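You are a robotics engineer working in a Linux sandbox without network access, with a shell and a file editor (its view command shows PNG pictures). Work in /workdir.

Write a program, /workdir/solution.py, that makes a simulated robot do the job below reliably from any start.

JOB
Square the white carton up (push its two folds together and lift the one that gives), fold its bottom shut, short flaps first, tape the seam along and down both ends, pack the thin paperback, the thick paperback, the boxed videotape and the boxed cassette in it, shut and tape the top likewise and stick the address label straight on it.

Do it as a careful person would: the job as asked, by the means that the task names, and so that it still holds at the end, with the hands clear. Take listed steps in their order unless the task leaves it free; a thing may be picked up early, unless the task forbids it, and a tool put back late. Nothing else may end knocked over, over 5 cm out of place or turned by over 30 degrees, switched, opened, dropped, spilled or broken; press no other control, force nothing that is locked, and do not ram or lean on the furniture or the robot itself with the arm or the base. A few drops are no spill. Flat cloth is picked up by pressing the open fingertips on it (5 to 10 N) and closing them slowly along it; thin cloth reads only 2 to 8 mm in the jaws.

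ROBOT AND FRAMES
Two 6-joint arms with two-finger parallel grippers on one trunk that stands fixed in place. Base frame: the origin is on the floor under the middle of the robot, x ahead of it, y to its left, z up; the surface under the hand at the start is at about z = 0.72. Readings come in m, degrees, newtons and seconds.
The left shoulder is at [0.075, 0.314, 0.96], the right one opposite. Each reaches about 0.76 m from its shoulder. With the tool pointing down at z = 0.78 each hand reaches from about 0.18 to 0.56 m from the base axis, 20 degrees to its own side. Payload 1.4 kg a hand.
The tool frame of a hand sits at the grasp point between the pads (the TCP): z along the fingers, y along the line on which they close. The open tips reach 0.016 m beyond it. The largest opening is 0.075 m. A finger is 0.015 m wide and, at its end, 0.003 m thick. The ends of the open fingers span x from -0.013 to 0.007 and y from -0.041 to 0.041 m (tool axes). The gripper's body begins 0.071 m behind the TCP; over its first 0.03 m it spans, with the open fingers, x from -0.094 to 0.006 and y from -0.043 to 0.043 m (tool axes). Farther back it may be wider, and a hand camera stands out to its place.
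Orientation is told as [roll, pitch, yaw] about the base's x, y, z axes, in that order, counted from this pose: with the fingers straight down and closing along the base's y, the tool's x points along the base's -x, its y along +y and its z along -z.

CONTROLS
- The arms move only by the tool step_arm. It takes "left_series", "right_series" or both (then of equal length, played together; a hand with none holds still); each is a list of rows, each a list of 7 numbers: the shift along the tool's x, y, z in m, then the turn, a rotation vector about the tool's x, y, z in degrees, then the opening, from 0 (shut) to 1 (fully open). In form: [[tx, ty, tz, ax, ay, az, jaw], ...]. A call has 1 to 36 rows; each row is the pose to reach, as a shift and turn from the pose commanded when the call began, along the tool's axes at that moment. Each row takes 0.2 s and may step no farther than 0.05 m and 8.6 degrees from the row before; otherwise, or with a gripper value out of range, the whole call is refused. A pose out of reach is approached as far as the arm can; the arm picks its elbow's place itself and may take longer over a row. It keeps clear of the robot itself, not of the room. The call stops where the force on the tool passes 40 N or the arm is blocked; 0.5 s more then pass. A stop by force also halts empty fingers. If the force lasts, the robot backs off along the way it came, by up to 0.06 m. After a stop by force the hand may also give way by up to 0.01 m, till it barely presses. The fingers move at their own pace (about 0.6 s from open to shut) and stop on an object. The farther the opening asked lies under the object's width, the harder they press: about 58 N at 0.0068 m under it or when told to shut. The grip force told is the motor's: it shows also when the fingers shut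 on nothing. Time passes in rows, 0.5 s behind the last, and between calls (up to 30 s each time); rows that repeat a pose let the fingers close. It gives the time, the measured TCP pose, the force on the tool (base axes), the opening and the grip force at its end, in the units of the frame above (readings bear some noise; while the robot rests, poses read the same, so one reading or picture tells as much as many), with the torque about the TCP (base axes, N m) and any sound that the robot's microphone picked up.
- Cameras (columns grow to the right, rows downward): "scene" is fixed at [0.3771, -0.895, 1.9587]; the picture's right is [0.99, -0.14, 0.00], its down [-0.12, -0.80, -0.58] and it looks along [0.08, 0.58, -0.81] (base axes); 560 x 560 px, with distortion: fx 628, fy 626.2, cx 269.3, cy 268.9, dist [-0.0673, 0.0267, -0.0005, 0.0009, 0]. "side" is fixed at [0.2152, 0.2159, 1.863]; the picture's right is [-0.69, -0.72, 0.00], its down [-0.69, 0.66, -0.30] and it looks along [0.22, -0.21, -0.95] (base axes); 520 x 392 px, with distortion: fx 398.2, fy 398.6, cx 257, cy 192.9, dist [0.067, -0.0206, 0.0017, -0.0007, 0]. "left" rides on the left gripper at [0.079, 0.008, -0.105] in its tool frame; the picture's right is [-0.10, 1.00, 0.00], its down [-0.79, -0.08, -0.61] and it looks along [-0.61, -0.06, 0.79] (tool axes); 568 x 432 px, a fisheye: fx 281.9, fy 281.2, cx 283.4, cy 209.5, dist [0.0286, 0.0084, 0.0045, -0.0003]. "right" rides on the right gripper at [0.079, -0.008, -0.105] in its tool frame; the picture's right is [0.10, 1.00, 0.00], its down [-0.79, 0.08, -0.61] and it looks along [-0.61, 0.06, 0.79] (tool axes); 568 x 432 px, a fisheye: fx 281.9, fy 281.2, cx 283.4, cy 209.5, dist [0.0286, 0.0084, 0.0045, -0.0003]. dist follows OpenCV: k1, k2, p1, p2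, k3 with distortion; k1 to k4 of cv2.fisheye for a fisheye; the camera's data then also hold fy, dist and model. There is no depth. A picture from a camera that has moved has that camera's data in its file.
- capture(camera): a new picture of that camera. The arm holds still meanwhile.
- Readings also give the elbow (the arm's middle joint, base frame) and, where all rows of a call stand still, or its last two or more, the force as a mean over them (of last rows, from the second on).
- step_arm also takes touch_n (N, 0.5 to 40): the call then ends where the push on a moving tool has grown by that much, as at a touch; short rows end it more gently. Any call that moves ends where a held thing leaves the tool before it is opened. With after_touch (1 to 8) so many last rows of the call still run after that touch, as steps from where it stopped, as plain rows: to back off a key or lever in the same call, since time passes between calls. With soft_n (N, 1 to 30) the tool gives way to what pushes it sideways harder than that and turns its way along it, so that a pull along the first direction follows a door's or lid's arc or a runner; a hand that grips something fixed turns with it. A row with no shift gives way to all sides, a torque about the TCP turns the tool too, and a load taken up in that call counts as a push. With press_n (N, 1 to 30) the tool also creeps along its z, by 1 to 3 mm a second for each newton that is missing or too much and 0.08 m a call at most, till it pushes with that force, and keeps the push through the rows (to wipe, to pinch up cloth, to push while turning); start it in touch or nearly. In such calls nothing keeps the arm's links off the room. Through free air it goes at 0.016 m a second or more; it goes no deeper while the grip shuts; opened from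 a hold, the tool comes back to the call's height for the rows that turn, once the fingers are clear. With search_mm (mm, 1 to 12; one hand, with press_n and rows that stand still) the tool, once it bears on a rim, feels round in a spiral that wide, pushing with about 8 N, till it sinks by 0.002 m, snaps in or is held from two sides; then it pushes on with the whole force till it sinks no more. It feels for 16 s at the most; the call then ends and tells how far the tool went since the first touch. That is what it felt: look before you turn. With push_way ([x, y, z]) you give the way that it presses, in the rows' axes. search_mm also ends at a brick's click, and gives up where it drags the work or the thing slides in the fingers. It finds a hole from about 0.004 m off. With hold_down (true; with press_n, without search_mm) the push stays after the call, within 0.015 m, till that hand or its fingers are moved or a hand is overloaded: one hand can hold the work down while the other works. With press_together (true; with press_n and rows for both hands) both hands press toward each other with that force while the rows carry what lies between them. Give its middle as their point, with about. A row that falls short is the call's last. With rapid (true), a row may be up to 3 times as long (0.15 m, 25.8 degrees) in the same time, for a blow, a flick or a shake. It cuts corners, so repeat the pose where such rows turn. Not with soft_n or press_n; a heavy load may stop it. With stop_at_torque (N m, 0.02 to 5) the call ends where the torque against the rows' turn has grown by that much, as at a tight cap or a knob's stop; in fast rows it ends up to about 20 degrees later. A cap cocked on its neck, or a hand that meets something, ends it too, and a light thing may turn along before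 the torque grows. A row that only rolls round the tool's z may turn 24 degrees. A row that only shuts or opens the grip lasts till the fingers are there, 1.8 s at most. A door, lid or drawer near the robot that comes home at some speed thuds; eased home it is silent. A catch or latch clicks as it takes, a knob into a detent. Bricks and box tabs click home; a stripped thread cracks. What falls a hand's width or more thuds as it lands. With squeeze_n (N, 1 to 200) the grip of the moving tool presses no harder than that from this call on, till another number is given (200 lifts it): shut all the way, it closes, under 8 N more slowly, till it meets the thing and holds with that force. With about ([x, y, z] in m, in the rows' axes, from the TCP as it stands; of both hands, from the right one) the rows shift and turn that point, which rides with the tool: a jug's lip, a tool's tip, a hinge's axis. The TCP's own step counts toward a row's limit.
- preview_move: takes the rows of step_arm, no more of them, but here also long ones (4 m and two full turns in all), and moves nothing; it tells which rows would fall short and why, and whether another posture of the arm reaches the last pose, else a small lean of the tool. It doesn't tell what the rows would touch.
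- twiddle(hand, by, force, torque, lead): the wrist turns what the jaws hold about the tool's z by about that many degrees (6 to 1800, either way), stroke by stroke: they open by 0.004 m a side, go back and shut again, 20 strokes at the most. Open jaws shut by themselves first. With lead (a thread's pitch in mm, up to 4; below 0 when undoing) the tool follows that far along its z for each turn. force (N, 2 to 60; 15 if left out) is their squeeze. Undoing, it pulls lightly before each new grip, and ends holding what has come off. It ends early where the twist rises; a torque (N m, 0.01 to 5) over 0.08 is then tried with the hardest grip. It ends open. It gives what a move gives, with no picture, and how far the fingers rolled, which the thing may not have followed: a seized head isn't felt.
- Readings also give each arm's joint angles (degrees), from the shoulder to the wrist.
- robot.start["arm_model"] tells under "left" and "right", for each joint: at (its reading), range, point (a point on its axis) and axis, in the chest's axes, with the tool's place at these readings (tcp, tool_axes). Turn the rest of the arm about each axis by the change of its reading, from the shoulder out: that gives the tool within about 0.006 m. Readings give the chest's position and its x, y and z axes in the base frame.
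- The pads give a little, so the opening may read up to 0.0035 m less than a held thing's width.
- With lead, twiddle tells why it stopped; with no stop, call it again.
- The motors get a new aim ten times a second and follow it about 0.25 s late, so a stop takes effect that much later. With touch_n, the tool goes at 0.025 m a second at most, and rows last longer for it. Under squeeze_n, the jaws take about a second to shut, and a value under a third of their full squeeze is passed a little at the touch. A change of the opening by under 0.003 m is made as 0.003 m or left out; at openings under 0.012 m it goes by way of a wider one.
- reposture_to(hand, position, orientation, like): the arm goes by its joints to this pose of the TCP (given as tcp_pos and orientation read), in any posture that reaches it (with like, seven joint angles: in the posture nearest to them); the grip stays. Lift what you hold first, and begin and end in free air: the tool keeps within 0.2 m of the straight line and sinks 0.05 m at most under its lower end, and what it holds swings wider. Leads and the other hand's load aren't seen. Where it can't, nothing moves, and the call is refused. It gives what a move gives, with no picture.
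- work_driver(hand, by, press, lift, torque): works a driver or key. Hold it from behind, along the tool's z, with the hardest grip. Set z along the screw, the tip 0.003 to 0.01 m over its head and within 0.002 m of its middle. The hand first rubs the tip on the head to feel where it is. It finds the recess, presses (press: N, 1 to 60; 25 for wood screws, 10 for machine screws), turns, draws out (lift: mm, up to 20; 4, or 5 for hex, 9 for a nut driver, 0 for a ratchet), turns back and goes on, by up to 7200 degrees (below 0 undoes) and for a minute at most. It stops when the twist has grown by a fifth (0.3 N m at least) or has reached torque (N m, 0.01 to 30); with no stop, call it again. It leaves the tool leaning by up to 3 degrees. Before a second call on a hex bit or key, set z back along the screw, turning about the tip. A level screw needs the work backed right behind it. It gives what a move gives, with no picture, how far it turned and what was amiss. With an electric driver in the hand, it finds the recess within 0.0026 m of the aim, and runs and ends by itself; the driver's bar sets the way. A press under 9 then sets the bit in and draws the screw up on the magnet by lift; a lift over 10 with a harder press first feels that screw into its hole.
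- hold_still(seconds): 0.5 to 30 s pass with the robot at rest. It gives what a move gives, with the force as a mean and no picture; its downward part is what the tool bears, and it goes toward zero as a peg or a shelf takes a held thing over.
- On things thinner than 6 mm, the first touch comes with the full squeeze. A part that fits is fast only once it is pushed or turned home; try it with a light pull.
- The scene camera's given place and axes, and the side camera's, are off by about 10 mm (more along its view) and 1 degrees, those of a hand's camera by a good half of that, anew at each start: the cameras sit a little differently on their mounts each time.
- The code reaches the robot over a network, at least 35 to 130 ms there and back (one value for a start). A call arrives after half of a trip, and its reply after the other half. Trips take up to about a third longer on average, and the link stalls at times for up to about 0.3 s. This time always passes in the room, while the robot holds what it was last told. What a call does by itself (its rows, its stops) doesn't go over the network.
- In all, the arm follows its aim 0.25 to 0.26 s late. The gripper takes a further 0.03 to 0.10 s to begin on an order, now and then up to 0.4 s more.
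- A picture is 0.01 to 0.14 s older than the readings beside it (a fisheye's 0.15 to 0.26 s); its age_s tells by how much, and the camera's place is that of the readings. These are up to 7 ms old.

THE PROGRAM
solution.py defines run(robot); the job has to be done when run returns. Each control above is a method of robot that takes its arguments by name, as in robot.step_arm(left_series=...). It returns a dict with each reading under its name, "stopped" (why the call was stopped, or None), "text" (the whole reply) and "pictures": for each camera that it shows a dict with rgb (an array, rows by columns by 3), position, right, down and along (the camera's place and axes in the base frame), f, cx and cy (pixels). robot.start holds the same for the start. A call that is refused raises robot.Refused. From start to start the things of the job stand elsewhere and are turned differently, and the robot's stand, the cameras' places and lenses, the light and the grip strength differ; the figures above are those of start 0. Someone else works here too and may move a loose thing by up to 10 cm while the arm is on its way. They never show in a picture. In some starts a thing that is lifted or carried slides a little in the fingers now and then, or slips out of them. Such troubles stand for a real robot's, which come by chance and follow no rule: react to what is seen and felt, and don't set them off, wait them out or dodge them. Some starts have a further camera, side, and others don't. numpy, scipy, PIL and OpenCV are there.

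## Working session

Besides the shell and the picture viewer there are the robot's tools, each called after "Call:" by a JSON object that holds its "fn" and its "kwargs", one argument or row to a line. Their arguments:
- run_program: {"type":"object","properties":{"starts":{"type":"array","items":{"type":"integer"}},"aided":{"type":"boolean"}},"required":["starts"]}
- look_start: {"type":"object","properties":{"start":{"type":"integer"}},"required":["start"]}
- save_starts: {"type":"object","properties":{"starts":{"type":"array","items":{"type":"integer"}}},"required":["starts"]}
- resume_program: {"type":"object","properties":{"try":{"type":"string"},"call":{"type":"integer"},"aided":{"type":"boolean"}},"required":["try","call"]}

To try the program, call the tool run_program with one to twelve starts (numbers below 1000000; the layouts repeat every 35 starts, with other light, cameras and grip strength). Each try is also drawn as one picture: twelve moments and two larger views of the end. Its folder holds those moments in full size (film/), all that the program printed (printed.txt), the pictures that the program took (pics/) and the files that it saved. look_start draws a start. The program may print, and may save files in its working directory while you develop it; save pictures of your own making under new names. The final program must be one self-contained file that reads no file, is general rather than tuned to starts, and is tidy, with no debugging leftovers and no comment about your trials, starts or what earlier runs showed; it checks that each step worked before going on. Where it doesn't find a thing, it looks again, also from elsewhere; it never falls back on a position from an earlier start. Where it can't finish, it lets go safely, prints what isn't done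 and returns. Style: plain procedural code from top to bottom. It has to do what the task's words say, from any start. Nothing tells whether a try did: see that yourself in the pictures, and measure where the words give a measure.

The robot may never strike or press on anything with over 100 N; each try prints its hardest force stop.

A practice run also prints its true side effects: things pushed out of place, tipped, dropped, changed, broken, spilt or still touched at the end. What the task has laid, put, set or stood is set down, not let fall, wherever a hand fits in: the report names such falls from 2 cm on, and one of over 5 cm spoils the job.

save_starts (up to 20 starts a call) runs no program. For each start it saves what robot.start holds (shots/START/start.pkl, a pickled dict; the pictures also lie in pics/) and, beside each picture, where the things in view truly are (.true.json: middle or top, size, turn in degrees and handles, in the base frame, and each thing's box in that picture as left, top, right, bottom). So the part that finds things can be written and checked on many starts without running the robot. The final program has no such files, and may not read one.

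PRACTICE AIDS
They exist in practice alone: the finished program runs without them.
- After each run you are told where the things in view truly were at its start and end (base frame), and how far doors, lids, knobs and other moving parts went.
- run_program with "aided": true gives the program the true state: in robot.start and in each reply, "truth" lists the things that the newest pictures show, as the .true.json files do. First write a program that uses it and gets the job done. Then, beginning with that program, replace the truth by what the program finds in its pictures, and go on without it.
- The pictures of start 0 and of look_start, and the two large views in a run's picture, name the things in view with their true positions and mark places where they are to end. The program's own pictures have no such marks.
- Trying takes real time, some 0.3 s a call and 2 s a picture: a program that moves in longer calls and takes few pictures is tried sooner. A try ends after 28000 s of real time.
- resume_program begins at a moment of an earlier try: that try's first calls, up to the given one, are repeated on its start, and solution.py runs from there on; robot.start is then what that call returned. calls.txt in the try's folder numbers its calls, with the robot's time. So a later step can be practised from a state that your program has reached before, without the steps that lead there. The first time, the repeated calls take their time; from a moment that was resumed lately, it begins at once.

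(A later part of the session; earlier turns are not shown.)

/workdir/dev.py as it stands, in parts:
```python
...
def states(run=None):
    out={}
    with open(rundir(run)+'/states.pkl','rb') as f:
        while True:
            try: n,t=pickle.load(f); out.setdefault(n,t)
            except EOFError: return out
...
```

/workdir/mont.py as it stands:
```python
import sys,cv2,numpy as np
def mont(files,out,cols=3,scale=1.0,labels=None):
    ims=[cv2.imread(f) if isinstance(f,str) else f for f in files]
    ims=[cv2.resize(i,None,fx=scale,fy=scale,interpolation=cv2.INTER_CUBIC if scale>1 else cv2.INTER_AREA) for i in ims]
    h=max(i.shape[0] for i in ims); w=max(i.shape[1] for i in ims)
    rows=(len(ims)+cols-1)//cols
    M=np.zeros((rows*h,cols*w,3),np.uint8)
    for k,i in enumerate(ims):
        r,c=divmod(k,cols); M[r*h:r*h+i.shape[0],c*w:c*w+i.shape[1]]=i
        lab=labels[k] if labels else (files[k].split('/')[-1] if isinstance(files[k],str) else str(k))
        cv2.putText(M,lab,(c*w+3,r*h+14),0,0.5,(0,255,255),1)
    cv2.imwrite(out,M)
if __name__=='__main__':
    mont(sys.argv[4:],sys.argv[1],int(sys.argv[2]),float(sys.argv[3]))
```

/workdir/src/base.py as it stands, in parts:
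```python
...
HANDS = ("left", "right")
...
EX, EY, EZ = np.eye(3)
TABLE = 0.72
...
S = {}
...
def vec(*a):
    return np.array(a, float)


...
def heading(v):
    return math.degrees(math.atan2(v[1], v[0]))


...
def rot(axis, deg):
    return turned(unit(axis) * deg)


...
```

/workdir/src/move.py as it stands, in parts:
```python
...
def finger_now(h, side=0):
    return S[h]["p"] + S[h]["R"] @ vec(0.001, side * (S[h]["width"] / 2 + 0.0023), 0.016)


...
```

View /workdir/runs/085_start2/film.png

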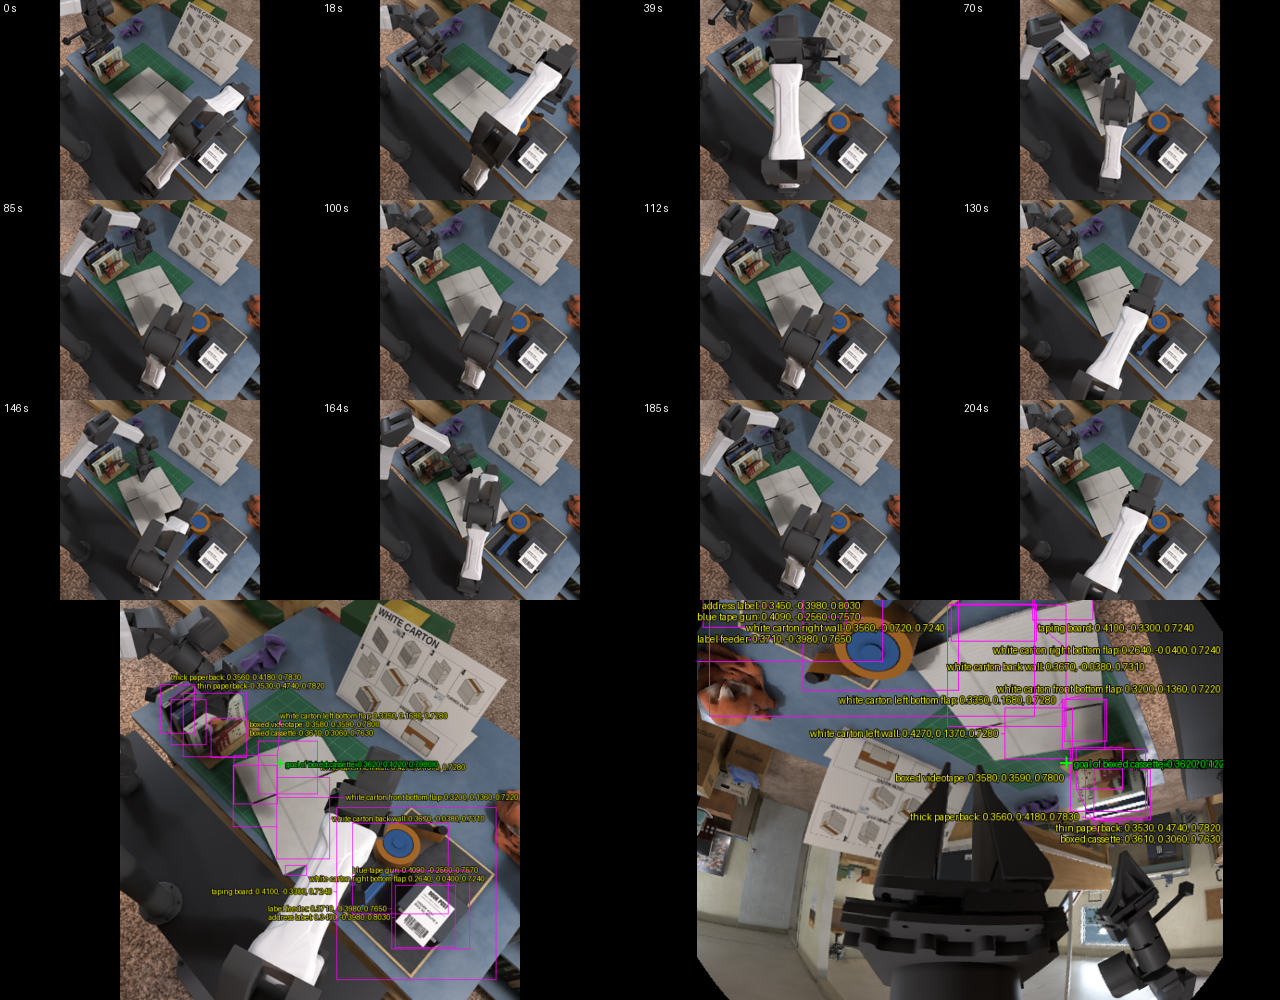

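```bash
cd /workdir && cat > /tmp/sq.py <<'E'
exec(open('dev.py').read())
def sq(run,lo,hi):
  st=states(run)
  c=st[lo]['carton']; R=rot(EZ,heading(c['R'][:,0])); at=c['at']*vec(1,1,0)+TABLE*EZ
  for n in range(lo,hi):
    if n in st:
        S.update(st[n]); l=S['last']; out=f"{n} {l['time']} {(l['stopped'] or '')[:18]}"
        for h,side in zip(HANDS,(-1,1)):
            m=S[h]; out+=f" |{h[0]} in {np.round(1000*(finger_now(h,side)-at)@R)} out {np.round(1000*(finger_now(h,-side)-at)@R)} e {np.round(1000*(m['p']-m['aim'][0])@R)} F{np.round(m['force']@R)} q{np.round(m['q'])}"
        print(out.replace('. ',' ').replace('.]',']').replace('   ',' ').replace('  ',' '))
for a in sys.argv[1:]:
    r,lo,hi=a.split(':'); print(r); sq(r,int(lo),int(hi))
E
python3 /tmp/sq.py 085_start2:50:55 085_start2:68:73 085_start0:50:55 085_start3:50:62
```

```text
085_start2
50 84.9 |l in [-194 3 53] out [-203 3 50] e [-1 3 0] F[ 2 -7 2] q[ 4 58 65 62 71 -17] |r in [197 -7 56] out [215 -7 48] e [ 4 -6 -2] F[-1 0 3] q[ 19 13 148 -6 81 43]
51 84.9 |l in [-194 3 53] out [-203 3 50] e [-1 3 0] F[ 2 -7 2] q[ 4 58 65 62 71 -17] |r in [197 -7 56] out [215 -7 48] e [ 4 -6 -2] F[-1 0 3] q[ 19 13 148 -6 81 43]
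52 84.9 |l in [-194 3 53] out [-203 3 50] e [-1 3 0] F[ 2 -7 2] q[ 4 58 65 62 71 -17] |r in [197 -7 56] out [215 -7 48] e [ 4 -6 -2] F[-1 0 3] q[ 19 13 148 -6 81 43]
53 87.2 stopped in row 7 ( |l in [-193 -2 5] out [-203 -2 2] e [0 0 0] F[-0 2 -1] q[ 4 63 67 56 71 -17] |r in [199 -7 9] out [217 -7 1] e [0 0 0] F[ 3 1 -0] q[ 19 26 149 -20 81 44]
54 88.8 |l in [-167 -12 6] out [-177 -12 2] e [-2 -4 1] F[-3 6 -3] q[ 6 59 75 52 71 -14] |r in [199 -7 9] out [217 -7 1] e [0 0 0] F[2 1 0] q[ 19 26 149 -20 81 44]
085_start2
68 111.7 |l in [-193 2 57] out [-201 2 54] e [-1 2 4] F[ 1 -5 1] q[ 4 54 72 59 71 -16] |r in [198 -1 57] out [213 -0 51] e [ 4 -1 0] F[-1 -2 2] q[ 19 12 148 -6 82 42]
69 111.7 |l in [-193 2 57] out [-201 2 54] e [-1 2 4] F[ 1 -5 1] q[ 4 54 72 59 71 -16] |r in [198 -1 57] out [213 -0 51] e [ 4 -1 0] F[-1 -2 2] q[ 19 12 148 -6 82 42]
70 111.7 |l in [-193 2 57] out [-201 2 54] e [-1 2 4] F[ 1 -5 1] q[ 4 54 72 59 71 -16] |r in [198 -1 57] out [213 -0 51] e [ 4 -1 0] F[-1 -2 2] q[ 19 12 148 -6 82 42]
71 114.1 |l in [-194 3 7] out [-202 3 4] e [0 2 7] F[ 0 -1 2] q[ 4 60 73 52 71 -16] |r in [200 -7 7] out [215 -7 0] e [ 1 -3 3] F[16 -4 34] q[ 19 25 150 -21 81 43]
72 115.7 |l in [-166 -11 8] out [-174 -11 5] e [-3 -4 1] F[-2 5 -2] q[ 7 57 79 49 70 -13] |r in [200 -6 7] out [216 -7 -0] e [ 1 -3 3] F[14 -2 34] q[ 19 25 150 -21 81 43]
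085_start0
50 87.8 |l in [-195 -3 51] out [-205 -2 47] e [-3 -2 -2] F[ 1 -5 1] q[12 68 45 69 71 -8] |r in [197 -5 59] out [214 -5 51] e [ 3 -5 1] F[-0 -1 3] q[ -1 19 137 3 73 23]
51 87.8 |l in [-195 -3 51] out [-205 -2 47] e [-3 -2 -2] F[ 1 -5 1] q[12 68 45 69 71 -8] |r in [197 -5 59] out [214 -5 51] e [ 3 -5 1] F[-0 -1 3] q[ -1 19 137 3 73 23]
52 87.8 |l in [-195 -3 51] out [-205 -2 47] e [-3 -2 -2] F[ 1 -5 1] q[12 68 45 69 71 -8] |r in [197 -5 59] out [214 -5 51] e [ 3 -5 1] F[-0 -1 3] q[ -1 19 137 3 73 23]
53 90.2 |l in [-195 -1 3] out [-205 -1 -0] e [-0 -1 3] F[-0 2 1] q[12 74 45 64 71 -8] |r in [196 -9 10] out [213 -9 2] e [-1 -5 5] F[ 7 -2 22] q[ -2 30 139 -10 71 24]
54 91.8 |l in [-179 -7 2] out [-189 -7 -2] e [-10 2 -1] F[-5 9 3] q[14 70 54 58 71 -6] |r in [196 -9 10] out [213 -9 2] e [-1 -5 5] F[ 8 -2 21] q[ -2 30 139 -10 71 24]
085_start3
50 88.1 |l in [-197 4 54] out [-207 4 50] e [-4 4 0] F[-2 -6 2] q[22 54 72 49 71 12] |r in [195 -3 58] out [213 -3 50] e [ 1 -3 -0] F[ 1 -0 1] q[-19 23 129 15 65 -2]
51 88.1 |l in [-197 4 54] out [-207 4 50] e [-4 4 0] F[-2 -6 2] q[22 54 72 49 71 12] |r in [195 -3 58] out [213 -3 50] e [ 1 -3 -0] F[ 1 -0 1] q[-19 23 129 15 65 -2]
52 88.1 |l in [-197 4 54] out [-207 4 50] e [-4 4 0] F[-2 -6 2] q[22 54 72 49 71 12] |r in [195 -3 58] out [213 -3 50] e [ 1 -3 -0] F[ 1 -0 1] q[-19 23 129 15 65 -2]
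53 90.5 |l in [-197 -1 4] out [-207 -1 0] e [-2 -1 3] F[-1 -1 4] q[23 60 75 42 71 12] |r in [193 -6 10] out [211 -6 1] e [-3 -3 4] F[ 1 -4 12] q[-19 33 131 5 64 -2]
54 92.1 |l in [-176 -6 4] out [-186 -6 1] e [-5 0 0] F[-2 -6 3] q[25 59 75 41 70 15] |r in [193 -6 10] out [210 -6 2] e [-3 -3 4] F[ 2 -3 12] q[-19 33 131 5 64 -2]
55 93.1 |l in [-177 -5 4] out [-186 -5 1] e [-31 1 -9] F[-7 8 3] q[25 59 76 40 71 15] |r in [195 -5 9] out [213 -5 1] e [21 9 -6] F[10 1 6] q[-19 32 132 3 64 -2]
56 96.2 |l in [-147 -3 7] out [-156 -3 3] e [-36 3 -15] F[-10 1 -0] q[28 60 73 40 69 18] |r in [190 -5 100] out [207 -5 92] e [ 22 9 -10] F[9 1 2] q[-19 15 128 23 64 -1]
57 98.4 |l in [-25 -6 18] out [-33 -6 12] e [-13 1 -9] F[-7 -9 0] q[36 66 66 31 57 31] |r in [168 -10 157] out [186 -10 148] e [ 3 3 -1] F[ 3 6 -0] q[-16 8 122 36 62 2]
58 99.8 |l in [-35 -5 7] out [-44 -5 1] e [1 1 3] F[0 1 2] q[36 66 67 31 58 30] |r in [172 -11 154] out [189 -11 145] e [-6 5 5] F[ 0 -1 4] q[-16 8 122 36 64 2]
59 102.1 |l in [-93 -3 211] out [-103 -3 206] e [ 3 3 -4] F[ 1 1 -2] q[33 52 42 75 70 25] |r in [172 -11 154] out [190 -11 145] e [-6 5 5] F[0 1 4] q[-16 8 122 36 64 2]
60 105.7 stopped in row 10 |l in [-94 -5 212] out [-104 -5 208] e [0 0 0] F[-0 -1 -1] q[33 52 42 76 70 25] |r in [ 81 -18 112] out [100 -18 108] e [0 0 0] F[1 1 7] q[ 10 14 122 28 85 22]
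61 116.3 |l in [-94 -5 212] out [-104 -5 208] e [0 0 0] F[-0 0 -0] q[33 52 42 76 70 25] |r in [ 80 -19 113] out [100 -18 110] e [-0 -0 2] F[0 1 2] q[ 10 13 122 29 85 22]
```

```bash
cd /workdir && python3 /tmp/sq.py 085_start2:53:58 085_start2:72:76 085_start2:89:94 085_start2:124:128 085_start0:54:57 085_start1:53:57; grep -n "find \|^   label\|A 5\|A 6" runs/085_start2/log.txt | head -6
```

```text
085_start2
53 87.2 stopped in row 7 ( |l in [-193 -2 5] out [-203 -2 2] e [0 0 0] F[-0 2 -1] q[ 4 63 67 56 71 -17] |r in [199 -7 9] out [217 -7 1] e [0 0 0] F[ 3 1 -0] q[ 19 26 149 -20 81 44]
54 88.8 |l in [-167 -12 6] out [-177 -12 2] e [-2 -4 1] F[-3 6 -3] q[ 6 59 75 52 71 -14] |r in [199 -7 9] out [217 -7 1] e [0 0 0] F[2 1 0] q[ 19 26 149 -20 81 44]
55 89.8 |l in [-140 -9 16] out [-150 -9 12] e [-4 1 3] F[ 0 -1 -0] q[ 7 60 74 53 64 -12] |r in [186 -5 17] out [203 -5 8] e [ 7 -1 -3] F[-1 3 -4] q[ 20 25 151 -25 79 45]
56 93.0 |l in [-101 -11 25] out [-110 -12 20] e [ 1 -1 3] F[-0 2 -3] q[10 59 76 52 58 -7] |r in [170 -5 117] out [187 -5 106] e [-2 0 -1] F[-0 -1 -3] q[ 20 2 145 0 77 48]
57 95.4 |l in [-167 -6 10] out [-177 -7 6] e [2 1 4] F[ 2 -5 2] q[ 6 60 73 52 69 -14] |r in [193 -5 13] out [211 -5 4] e [-6 2 4] F[-0 -0 2] q[ 20 25 151 -24 81 45]
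085_start2
72 115.7 |l in [-166 -11 8] out [-174 -11 5] e [-3 -4 1] F[-2 5 -2] q[ 7 57 79 49 70 -13] |r in [200 -6 7] out [216 -7 -0] e [ 1 -3 3] F[14 -2 34] q[ 19 25 150 -21 81 43]
73 116.7 |l in [-141 -9 16] out [-148 -9 12] e [-5 1 -0] F[ 0 -1 -1] q[ 8 57 79 50 64 -10] |r in [201 -7 8] out [216 -6 1] e [ 20 -3 -10] F[10 1 11] q[ 19 25 153 -25 81 43]
74 119.7 |l in [-101 -10 26] out [-108 -11 21] e [ 1 -1 2] F[-2 6 -3] q[11 57 80 49 58 -6] |r in [168 -5 118] out [182 -5 109] e [-5 -1 2] F[ 2 -1 -4] q[ 20 1 147 -1 76 47]
75 121.9 |l in [-166 -6 13] out [-174 -7 10] e [3 0 6] F[ 1 -4 2] q[ 7 56 79 49 69 -12] |r in [195 -5 9] out [210 -5 1] e [-5 2 2] F[ 0 -2 2] q[ 19 26 152 -26 80 44]
085_start2
89 140.1 stopped in row 7 ( |l in [-192 -0 7] out [-204 -0 3] e [0 0 0] F[-1 5 -2] q[ 4 61 72 53 71 -16] |r in [201 -7 9] out [222 -7 0] e [0 0 0] F[ 4 -3 9] q[ 18 25 151 -20 80 42]
90 141.7 |l in [-169 -13 8] out [-180 -13 3] e [-6 -5 0] F[-3 6 -2] q[ 7 58 77 51 70 -13] |r in [201 -7 9] out [222 -7 0] e [ 0 -0 -0] F[ 3 -1 8] q[ 17 25 151 -20 80 42]
91 142.7 |l in [-137 -11 16] out [-148 -12 11] e [-2 -1 0] F[-3 7 -2] q[ 8 58 78 51 64 -10] |r in [201 -6 10] out [222 -6 0] e [ 19 -1 -10] F[14 -1 25] q[ 18 25 152 -23 81 42]
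92 145.9 |l in [-99 -12 26] out [-109 -13 19] e [ 1 -2 2] F[-0 -2 -1] q[11 58 79 51 58 -6] |r in [170 -3 119] out [189 -3 107] e [-4 2 1] F[-1 -1 -2] q[ 19 1 147 -0 75 46]
93 148.2 |l in [-166 -6 12] out [-178 -6 8] e [2 1 5] F[ 2 -6 2] q[ 7 58 76 51 70 -12] |r in [197 -6 10] out [217 -6 0] e [-4 1 0] F[ 0 -4 5] q[ 18 25 153 -26 80 43]
085_start2
124 187.9 stopped in row 7 ( |l in [-193 -2 6] out [-203 -2 3] e [0 0 0] F[-0 0 0] q[ 3 62 70 55 71 -17] |r in [200 -8 8] out [218 -8 0] e [0 0 0] F[ 2 -1 3] q[ 20 25 150 -21 81 45]
125 189.6 |l in [-167 -12 4] out [-177 -12 0] e [-3 -3 -3] F[-2 6 -2] q[ 6 59 76 51 71 -14] |r in [201 -8 11] out [219 -8 3] e [2 0 3] F[-1 1 -4] q[ 20 24 151 -20 81 45]
126 190.6 |l in [-142 -13 14] out [-151 -13 9] e [-6 -1 -2] F[-0 0 -3] q[ 7 58 77 52 64 -12] |r in [188 -8 19] out [205 -8 10] e [ 9 -3 -1] F[-1 2 -3] q[ 21 24 153 -26 80 47]
127 193.6 |l in [-99 -14 24] out [-108 -15 18] e [ 2 -3 1] F[-1 3 -2] q[10 57 79 51 58 -7] |r in [169 -4 123] out [185 -4 112] e [-3 2 4] F[-0 -1 -3] q[ 22 -0 147 -1 77 49]
085_start0
54 91.8 |l in [-179 -7 2] out [-189 -7 -2] e [-10 2 -1] F[-5 9 3] q[14 70 54 58 71 -6] |r in [196 -9 10] out [213 -9 2] e [-1 -5 5] F[ 8 -2 21] q[ -2 30 139 -10 71 24]
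55 92.8 |l in [-174 -8 2] out [-183 -8 -2] e [-33 3 -9] F[-11 8 3] q[14 70 54 57 71 -5] |r in [197 -8 10] out [214 -8 2] e [17 3 -8] F[11 3 6] q[ -2 29 141 -12 72 24]
56 95.8 |l in [-143 -9 1] out [-153 -10 -2] e [-37 1 -17] F[-10 4 -2] q[17 70 55 57 69 -1] |r in [193 -4 103] out [210 -4 95] e [ 20 8 -10] F[8 0 2] q[ -1 10 136 11 72 25]
085_start1
53 92.9 |l in [-194 -1 3] out [-204 -1 -1] e [ 1 -1 2] F[0 1 1] q[ 9 70 53 59 71 -8] |r in [195 -6 9] out [213 -6 1] e [-2 -2 4] F[ 4 -2 17] q[ 4 29 140 -11 73 27]
54 94.6 |l in [-176 -8 -0] out [-186 -8 -4] e [-7 -1 -3] F[-3 8 -0] q[11 68 59 56 71 -6] |r in [195 -6 9] out [213 -6 1] e [-2 -2 4] F[ 5 -2 17] q[ 4 29 140 -11 73 27]
55 95.6 |l in [-174 -10 -1] out [-183 -10 -4] e [-32 -2 -11] F[-12 7 0] q[11 68 60 55 71 -5] |r in [198 -6 8] out [215 -6 1] e [19 1 -8] F[11 3 6] q[ 4 29 141 -13 73 27]
56 98.7 |l in [-145 -7 1] out [-154 -7 -2] e [-37 1 -17] F[-10 3 -2] q[14 68 60 54 69 -2] |r in [190 -0 101] out [207 -0 93] e [ 18 7 -11] F[9 0 1] q[ 5 9 137 8 74 28]
1:   find flat carton [0.39  0.024] -89.5 0.28
2:   find board [ 0.408 -0.325] 0.0 0.13
3:   find gun [ 0.316 -0.274] 3.5 0.09
4:   find label [ 0.344 -0.394] 0.0 0.64
5:   find rack [0.354 0.393] -177.8 0.61
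9:   find flat carton [0.4   0.042] -109.4 0.17
```

```bash
cd /workdir && ls && wc -l src/*.py exp/f1.py && cat mk.sh && cat exp/f1.py
```

```text
dev.py
dry.py
dry_extra.py
exp
last.sh
lg.sh
mk.sh
mont.py
old
pics
runs
shots
solution.py
src
st.py
start0
summ.py
two.sh
txt.sh
v
  205 src/base.py
   95 src/calib.py
   71 src/cam.py
  113 src/carton.py
  203 src/dbg.py
  124 src/fold.py
   97 src/gun.py
   64 src/label.py
  225 src/move.py
  220 src/pack.py
   95 src/see.py
  173 src/square.py
   78 src/stand.py
   88 src/tape.py
  137 src/things.py
   58 src/turn.py
   23 exp/f1.py
 2069 total
#!/bin/bash
# usage: [RES="run:call run:call"] mk.sh exp/file.py   (sources listed in src/ORDER)
f=$1; shift
cat $(sed 's#.*#src/&.py#' src/ORDER) src/dbg.py > solution.py
if [ -n "$RES" ]; then python3 - >> solution.py <<P
import pickle,glob,base64,zlib
out=[]
for item in "$RES".split():
    run,call=item.split(':')
    d=(glob.glob('runs/'+run) or glob.glob('runs/'+run+'_*'))[0]; best=None
    with open(d+'/states.pkl','rb') as f:
        while True:
            try: n,st=pickle.load(f)
            except EOFError: break
            if n==int(call) and not best: best=(n,st)
    assert best, item
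    out.append(best)
print('_RESUME = "%s"'%base64.b64encode(zlib.compress(pickle.dumps(out))).decode())
P
fi
cat $f >> solution.py
python3 -c "import ast;ast.parse(open('solution.py').read())"


def top_short():
    aside("left")
    watch(*HANDS); check("packed")
    fold_short_flaps(0.012)


def run(robot):
    robot = begin(robot)
    stages = [("found", find_things), ("square", square_up), ("stood", stand_up), ("short", lambda: fold_short_flaps(0.024)), ("long", crease_long_flaps), ("held", hold_shut), ("gun", fetch_gun), ("taped", tape_seam),
              ("laid", lay_down), ("turned", stand_up), ("packed", pack_all), ("short2", top_short), ("long2", crease_long_flaps), ("held2", hold_shut), ("gun2", fetch_gun), ("taped2", tape_seam),
              ("gun back", lambda: shift_gun(S["gun's place"])), ("facing", lambda: carry((0.41, -0.02, 86), 0, 40, 0.003)), ("label", stick_label)]
    done = S.setdefault("done", [])
    if "gun" in S and "frame" not in S:
        align()
    last = max([-1] + [k for k, (name, _) in enumerate(stages) if name in done])
    for name, stage in stages[last + 1:]:
        stage()
        done.append(name)
        if name == "found":
            align()
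        mark(name)
```

```bash
cd /workdir && cat src/base.py src/move.py
```

```text
import functools
import math
import re
import numpy as np
import cv2
from scipy.spatial.transform import Rotation

HANDS = ("left", "right")
DOWN = np.diag([-1.0, 1.0, -1.0])
EX, EY, EZ = np.eye(3)
TABLE = 0.72
FINGER_END = np.array([0, 0, 0.016])
S = {}


class Trouble(Exception):
    """A step that can't be done."""


def vec(*a):
    return np.array(a, float)


def unit(v):
    v = np.asarray(v, float)
    return v / np.linalg.norm(v)


def sind(a):
    return math.sin(math.radians(a))


def cosd(a):
    return math.cos(math.radians(a))


def heading(v):
    return math.degrees(math.atan2(v[1], v[0]))


def wrapped(angle, period=360):
    return (angle + period / 2) % period - period / 2


def rot(axis, deg):
    return turned(unit(axis) * deg)


def rotvec(R):
    return np.degrees(Rotation.from_matrix(R).as_rotvec())


def turned(degrees):
    """The rotation that a rotation vector stands for."""
    return cv2.Rodrigues(np.radians(degrees))[0]


def square(M):
    """The rotation nearest to M."""
    U, _, V = np.linalg.svd(M)
    return U @ V


def axes(z, x=None, y=None):
    """Tool axes from the fingers' direction and a wish for the tool's x or y."""
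    z = unit(z)
    if x is not None:
        y = unit(np.cross(z, x))
    else:
        y = unit(np.asarray(y, float) - z * np.dot(y, z))
    return np.column_stack([np.cross(y, z), y, z])


# ---------------------------------------------------------------- arm model

JOINTS = [0, 1, 3, 4, 5, 6]
UPRIGHT = vec(0, 0, 90, 0, 90, 0)
SOFT = np.degrees(1 / vec(250, 320, 300, 17, 14, 8))    # degrees by which a motor yields to 1 N m
FLEX = vec(0.07, 0.05, 0.08, 0.28, 0.7, 0.8)            # degrees by which a link then bends, unseen by the motor


def chain(points, dirs, angles, p, R):
    """Turns a tool pose and the joints themselves about the joints, from the shoulder out."""
    T, t, new_points, new_dirs = np.eye(3), np.zeros(3), [], []
    for a, c, d in zip(dirs, points, np.radians(angles)):
        new_points.append(T @ c + t)
        new_dirs.append(T @ a)
        J = cv2.Rodrigues(a * d)[0]
        t = t + T @ (c - J @ c)
        T = T @ J
    return T @ p + t, T @ R, np.array(new_points), np.array(new_dirs)


def load_arms(start):
    chest, A = np.array(start["chest position"]), np.array(start["chest axes"]).T
    for h in HANDS:
        m = start["arm_model"][h]
        rest = chain(chest + np.array(m["point"])[JOINTS] @ A.T, [unit(A @ m["axis"][j]) for j in JOINTS],
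                     UPRIGHT - np.array(m["at"])[JOINTS], chest + A @ m["tcp"], square(A @ np.array(m["tool_axes"]).T))
        S[h] = dict(rest=rest, shoulder=rest[2][0], range=np.array(m["range"])[JOINTS], offset=np.zeros(6),
                    base=(np.zeros(3), np.eye(3)))


def forward(h, q):
    """TCP, tool axes, joint points and joint axes at the joint angles q."""
    p, R, points, dirs = S[h]["rest"]
    p, R, points, dirs = chain(points, dirs, q - UPRIGHT, p, R)
    t, T = S[h]["base"]
    return T @ p + t, T @ R, points @ T.T + t, dirs @ T.T


def solve(h, p, R):
    """Joint angles for poses, and the least room (degrees) left to a joint's limit; below 0 if out of reach."""
    tcp, R0, pts, dirs = S[h]["rest"]
    t, T = S[h]["base"]
    p, R = (p - t) @ T, T.T @ R
    side = dirs[0, 2]
    wrist = vec(pts[4, 0], pts[4, 1], pts[5, 2])
    W = p + R @ (R0.T @ (wrist - tcp)) - pts[0]
    psi = np.arctan2(W[..., 1], W[..., 0])
    M = R @ R0.T
    c, s = np.cos(psi)[..., None], np.sin(psi)[..., None]
    r0, r1, r2 = c * M[..., 0, :] + s * M[..., 1, :], c * M[..., 1, :] - s * M[..., 0, :], M[..., 2, :]
    pitch, yaw = np.arctan2(-r2[..., 0], r0[..., 0]), np.arcsin(np.clip(r1[..., 0], -1, 1))
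    roll = np.arctan2(-r1[..., 2], r1[..., 1])
    link = wrist[0] - pts[3, 0]
    x = np.hypot(W[..., 0], W[..., 1]) - link * np.cos(pitch) - (pts[1, 0] - pts[0, 0])
    z = W[..., 2] + link * np.sin(pitch) - (pts[1, 2] - pts[0, 2])
    upper, fore = pts[2, 2] - pts[1, 2], (pts[3] - pts[2])[[0, 2]]
    lower = np.linalg.norm(fore)
    cos = (x * x + z * z - upper ** 2 - lower ** 2) / (2 * upper * lower)
    bend = np.arccos(np.clip(cos, -1, 1))
    q2 = np.arctan2(x, z) - np.arctan2(lower * np.sin(bend), upper + lower * np.cos(bend))
    q3 = bend + math.atan2(fore[1], fore[0])
    q = np.degrees(np.stack([side * psi, q2, q3, pitch - q2 - q3 + math.pi / 2, math.pi / 2 - side * yaw, side * roll], -1))
    low, high = S[h]["range"].T + S[h]["offset"]
    room = np.minimum(np.minimum(q - low, high - q).min(-1), np.degrees(bend) - 20)
    return q, np.where(cos > 1, -20 - 100 * (cos - 1), room)


def droop(h, q):
    """Degrees by which the links bend under their own weight."""
    p, R, points, dirs = forward(h, q)
    torque = np.zeros(6)
    for k, weight, at in ((2, 10, points[1:3].mean(0)), (3, 9, points[2:4].mean(0)), (4, 4, points[4]), (5, 4, points[5]),
                          (6, 7, p + R @ vec(-0.03, 0, -0.09))):
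        torque[:k] -= weight * (dirs[:k, 0] * (at[1] - points[:k, 1]) - dirs[:k, 1] * (at[0] - points[:k, 0]))
    return FLEX * torque


def give(h, q, force, at):
    """Degrees by which the joints give way while the hand pushes with a force at a point."""
    _, _, points, dirs = forward(h, q)
    return np.cross(dirs, at - points) @ force * (SOFT + FLEX)


# ---------------------------------------------------------------- room for a hand

def line(a, b, n, radius):
    t = np.arange(n)[:, None] / (n - 1)
    return np.append(a, radius) * (1 - t) + np.append(b, radius) * t


@functools.lru_cache(None)
def hand_balls(jaw):
    """Balls (x, y, z, radius) in the tool frame that outline the fingers and the palm."""
    w, parts = jaw * 0.0375, []
    for s in (-1, 1):
        for x0, x1, x2 in ((0.007, 0.007, 0.005), (0.001, -0.013, -0.035), (-0.005, -0.033, -0.075)):
            parts += [line((x0, s * (w + 0.0023), 0.016), (x1, s * (w + 0.009), -0.014), 4, 0),
                      line((x1, s * (w + 0.009), -0.014), (x2, s * (w + 0.028), -0.06), 5, 0),
                      line((x0, s * w, 0.016), (x2, s * w, -0.06), 5, 0)]
    return np.vstack(parts + [line((-0.088, y, -0.08), (-0.008, y, -0.08), 5, 0.016) for y in (-0.03, 0, 0.03)])


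WRIST = np.vstack([line((-0.044, 0, -0.11), (-0.044, 0, -0.19), 4, 0.032), line((0, 0, -0.124), (0.07, 0, -0.122), 6, 0.007),
                   [(0.086, 0, -0.118, 0.022)]])


def arm_balls(h, p, R, jaw, q=None):
    """Balls in the base frame that outline the hand, what it holds, and last the wrist and the arm."""
    balls = np.vstack([hand_balls(round(jaw, 1))] + S[h].get("load", []) + [WRIST])
    _, _, points, dirs = forward(h, solve(h, p, R)[0] if q is None else q)
    wrist, up = p + R @ vec(-0.044, 0, -0.166), dirs[4] * S[h]["rest"][3][4, 2]
    return np.vstack([np.c_[p + balls[:, :3] @ R.T, balls[:, 3]], line(wrist + 0.05 * up, wrist + 0.08 * up, 2, 0.045),
                      line(points[3], wrist + 0.06 * up, 3, 0.04), line(points[2], points[3], 7, 0.042),
                      line(points[1], points[2], 7, 0.042)])


def box(centre, size, R=np.eye(3)):
    return np.asarray(centre, float), np.asarray(size, float) / 2, R


def gap(balls, boxes):
    """The least distance from balls to boxes; below 0 where they overlap."""
    if not boxes:
        return 1.0
    centre, half, R = (np.array(part) for part in zip(*boxes))
    q = np.abs((balls[:, :3] - centre[:, None]) @ R) - half[:, None]
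    return (np.sqrt((np.maximum(q, 0) ** 2).sum(2)) + np.minimum(q.max(2), 0) - balls[:, 3]).min()


def between(a, b):
    """The least distance between two sets of balls."""
    return (np.linalg.norm(a[:, None, :3] - b[None, :, :3], axis=2) - a[:, None, 3] - b[None, :, 3]).min()


# ---------------------------------------------------------------- moving

def note(r):
    """Keeps a reply, and where the hands truly are."""
    S["last"] = r
    for h in HANDS:
        m = S[h]
        m["read"] = np.array(r[h + "_joint angles"])[JOINTS]
        m["width"], m["force"] = r[h + "_width"], np.array(r[h + "_wrist_force"])
        m["lag"] = m.get("sent", m["read"]) - m["read"]
        place(h)
    return r


def place(h):
    m = S[h]
    m["q"] = m["read"] + m["offset"] + droop(h, m["read"]) - FLEX / SOFT * m["lag"]
    m["p"], m["R"] = forward(h, m["q"])[:2]


def stay(h):
    """Follows the robot when it makes the pose that it has reached its command."""
    m = S[h]
    m["sent"] = m["read"]
    m["aim"] = forward(h, m["read"] + m["offset"] + droop(h, m["read"]))[:2]


def begin(robot):
    S["robot"] = robot
    S["room"] = {"table": [box((0.6, 0, TABLE - 0.05), (0.75, 2, 0.1)), box((-0.1, 0, 0.68), (0.4, 0.8, 0.4))]}
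    S["fixed"] = [name for name in robot.start["pictures"] if name not in HANDS]
    S.update({name: {} for name in S["fixed"]})
    load_arms(robot.start)
    note(robot.start)
    for h in HANDS:
        stay(h)
        S[h]["jaw"] = min(1.0, S[h]["width"] / 0.075)


def blend(a, b, t):
    return a[0] + t * (b[0] - a[0]), a[1] @ Rotation.from_rotvec(t * Rotation.from_matrix(a[1].T @ b[1]).as_rotvec()).as_matrix()


def within_reach(h, p, R, margin=4.0):
    """The axes R, pitched as little as needed for the arm to reach p."""
    if solve(h, p, R)[1] >= margin:
        return R
    pitches = np.array(sorted(range(-70, 71), key=abs))
    across = unit(np.cross(EZ, p - S[h]["shoulder"]))
    choices = Rotation.from_rotvec(np.radians(pitches)[:, None] * across).as_matrix() @ R
    room = solve(h, p, choices)[1]
    return choices[np.argmax(np.minimum(room, margin))]


def play(tracks, **options):
    """Runs rows of true (position, axes, jaw) for one or both hands."""
    for k in range(0, len(next(iter(tracks.values()))), 36):
        series = {}
        for h, track in tracks.items():
            m = S[h]
            p0, R0 = forward(h, m["sent"])[:2]
            series[h + "_series"] = []
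            for p, R, m["jaw"] in track[k:k + 36]:
                q = solve(h, p, R)[0]
                m["sent"], m["aim"] = q - m["offset"] - droop(h, q), (p, R)
                if m.get("weight"):
                    m["sent"] = m["sent"] + give(h, q, m["weight"][0] * EZ, p + R @ m["weight"][1])
                p, R = forward(h, m["sent"])[:2]
                series[h + "_series"].append(np.r_[R0.T @ (p - p0), rotvec(R0.T @ R), m["jaw"]].tolist())
        r = S["robot"].step_arm(**series, **options)
        if not r["stopped"] and "out of reach" in r["text"]:
            r["stopped"] = "out of reach"
        if r["stopped"]:
            for h in HANDS if "passed its limit" in r["stopped"] else tracks:
                S[h]["read"] = np.array(r[h + "_joint angles"])[JOINTS]
                stay(h)
            note(r)
            done = k + int(re.search(r"row (\d+)|$", r["stopped"])[1] or 36)
            if "left the tool" in r["stopped"] and done < len(track) and not any(S[h].get("load") for h in tracks):
                return go(**{h: track[done:] for h, track in tracks.items()}, **options)
            return r
        note(r)
    return r


def rows(ways, step, turn):
    """Cuts lists of way points, one list for each hand, into rows that are short enough."""
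    now = {h: (*S[h]["aim"], S[h]["jaw"]) for h in ways}
    tracks = {h: [] for h in ways}
    for k in range(max(len(w) for w in ways.values())):
        to = {}
        for h, w in ways.items():
            given = (tuple(w[k]) + (None, None))[:3] if k < len(w) else (None, None, None)
            to[h] = tuple(old if new is None else new for old, new in zip(now[h], given))
        n = max(max(1, math.ceil(np.linalg.norm(to[h][0] - now[h][0]) / step - 1e-6),
                    math.ceil(np.linalg.norm(rotvec(now[h][1].T @ to[h][1])) / turn - 1e-6)) for h in ways)
        for h in ways:
            tracks[h] += [(*blend(now[h], to[h], (i + 1) / n), to[h][2]) for i in range(n)]
        now = to
    return tracks


def go(left=None, right=None, step=0.03, turn=7.0, rest=0, **options):
    """Moves through lists of way points (position, axes, jaw); None keeps a part as it is."""
    ways = {h: w if isinstance(w, list) else [w] for h, w in (("left", left), ("right", right)) if w is not None}
    tracks = {h: [(p, within_reach(h, p, R), jaw) for p, R, jaw in track] for h, track in rows(ways, step, turn).items()}
    return play({h: track + track[-1:] * rest for h, track in rows(tracks, 0.047, 8.1).items()}, **options)


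def other(h):
    return HANDS[1 - HANDS.index(h)]


def obstacles(*without):
    return [b for name, boxes in S["room"].items() if name not in without for b in boxes]


def route(h, goal, margin=0.025):
    """Way points to a pose along straight lines of the joints, with a detour where something is in the way."""
    jaw, boxes = max(S[h]["jaw"], goal[2]), obstacles()
    fellow = arm_balls(other(h), *S[other(h)]["aim"], S[other(h)]["jaw"])[::2]

    def clearance(q):
        balls = arm_balls(h, *forward(h, q)[:2], jaw, q)
        return min(gap(balls, boxes), between(balls[::2], fellow) - 0.02)

    def joints(p, R, up=0.0, back=0.0):
        p = p + up * EZ + back * unit((S[h]["shoulder"] - p) * vec(1, 1, 0))
        low, high = S[h]["range"].T + S[h]["offset"]
        return np.clip(solve(h, p, within_reach(h, p, R, 8))[0], low + 5, high - 5)

    a, b = S[h]["aim"], (goal[0], within_reach(h, *goal[:2]))
    qa, qb = solve(h, *a)[0], solve(h, *b)[0]
    ca, cb = min(margin, clearance(qa)), min(margin, clearance(qb))
    detours = [[]]
    for up, back in ((0.04, 0), (0.08, 0), (0.08, 0.06), (0.13, 0.03), (0.13, 0.1), (0.2, 0.06), (0.2, 0.14), (0.27, 0.1)):
        ua, ub = joints(*a, up, back * 0.5), joints(*b, up, back * 0.5)
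        detours += [[ub], [ua], [ua, ub], [ua, joints(*blend(a, b, 0.5), up * 1.3, back), ub]]
    best = (-1.0, None)
    for via in detours:
        stops = [qa] + via + [qb]
        path = np.vstack([np.linspace(p, q, 2 + int(np.abs(q - p).max() / 5))[1:] for p, q in zip(stops, stops[1:])])
        worst = 0.0
        for i in np.random.default_rng(0).permutation(len(path)):
            need = min(margin, ca + 0.0006 * np.abs(path[i] - qa).max(), cb + 0.0006 * np.abs(path[i] - qb).max())
            worst = min(worst, clearance(path[i]) - need)
            if worst < best[0]:
                break
        if worst > best[0]:
            best = (worst, path)
        if worst > -0.002:
            break
    return [forward(h, q)[:2] + (goal[2],) for q in best[1][:-1]] + [b + (goal[2],)]


def travel(h, goal, **options):
    return go(**{h: route(h, goal)}, step=0.045, turn=8.0, **options)


def finger(p, R, jaw, side=0):
    """The way point that puts the outer corner of one finger's end (side 1 or -1), or the point between both, at p."""
    return np.asarray(p) - R @ vec(0.001, side * (jaw * 0.0375 + 0.0023), 0.016), R, jaw


def finger_now(h, side=0):
    return S[h]["p"] + S[h]["R"] @ vec(0.001, side * (S[h]["width"] / 2 + 0.0023), 0.016)


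def moved(way, shift, jaw=None):
    return way[0] + shift, way[1], way[2] if jaw is None else jaw


def ease(h, ways, *without):
    """How well a hand can take way points: the least of its room in the joints (3 mm a degree) and its gap to things."""
    least, boxes = 1.0, obstacles(*without)
    for p, R, jaw in ways:
        q, room = solve(h, p, R)
        if room < 0:
            return room / 1000
        least = min(least, room / 300, gap(arm_balls(h, p, R, jaw, q), boxes))
    return least


def leaning(h, way, force, at=None):
    """The way point to command so that the hand stays at `way` while it pushes with `force` at the point `at`."""
    p, R = way[:2]
    q = solve(h, p, within_reach(h, p, R))[0]
    p0, R0 = forward(h, q)[:2]
    p1, R1 = forward(h, q + give(h, q, force, p + R @ FINGER_END if at is None else at))[:2]
    return (p + p1 - p0, R1 @ R0.T @ R) + tuple(way[2:])


def settle(most=0.025, times=2, **ways):
    """Commands beyond way points by what the soft arms lack, till the fingertips are there."""
    for _ in range(times):
        moves = {}
        for h, (p, R, jaw) in ways.items():
            lack = p + R @ FINGER_END - S[h]["p"] - S[h]["R"] @ FINGER_END
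            beyond = S[h]["aim"][0] + 0.9 * lack - p
            if np.linalg.norm(lack) > 0.0025:
                moves[h] = (p + beyond * min(1.0, most / np.linalg.norm(beyond)), S[h]["aim"][1], jaw)
        if not moves:
            return
        go(**moves, step=0.012)


def reach_to(h, way, times=3, step=0.015):
    """Goes to a way point from near by, commanding beyond it by what the hand lacks."""
    m = S[h]
    lack = m["aim"][0] - m["p"] + (m["aim"][1] - m["R"]) @ FINGER_END
    go(**{h: moved(way, lack * vec(0.8, 0.8, 0))}, step=step, rest=1)
    settle(times=times, **{h: way})


def search(merit, starts, spread, tries=120):
    """The numbers near one of the starts that have the most merit, and that merit."""
    dice = np.random.default_rng(1)
    best = sorted(((merit(vec(*x)), vec(*x)) for x in starts), key=lambda b: -b[0])[:3]
    for k in range(tries):
        i = k % len(best) if k < 0.6 * tries else int(np.argmax([b[0] for b in best]))
        x = best[i][1] + dice.normal(size=len(spread)) * spread * (1.1 - k / tries) * (dice.random(len(spread)) < 0.7)
        best[i] = max(best[i], (merit(x), x), key=lambda b: b[0])
    return max(best, key=lambda b: b[0])[::-1]
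```

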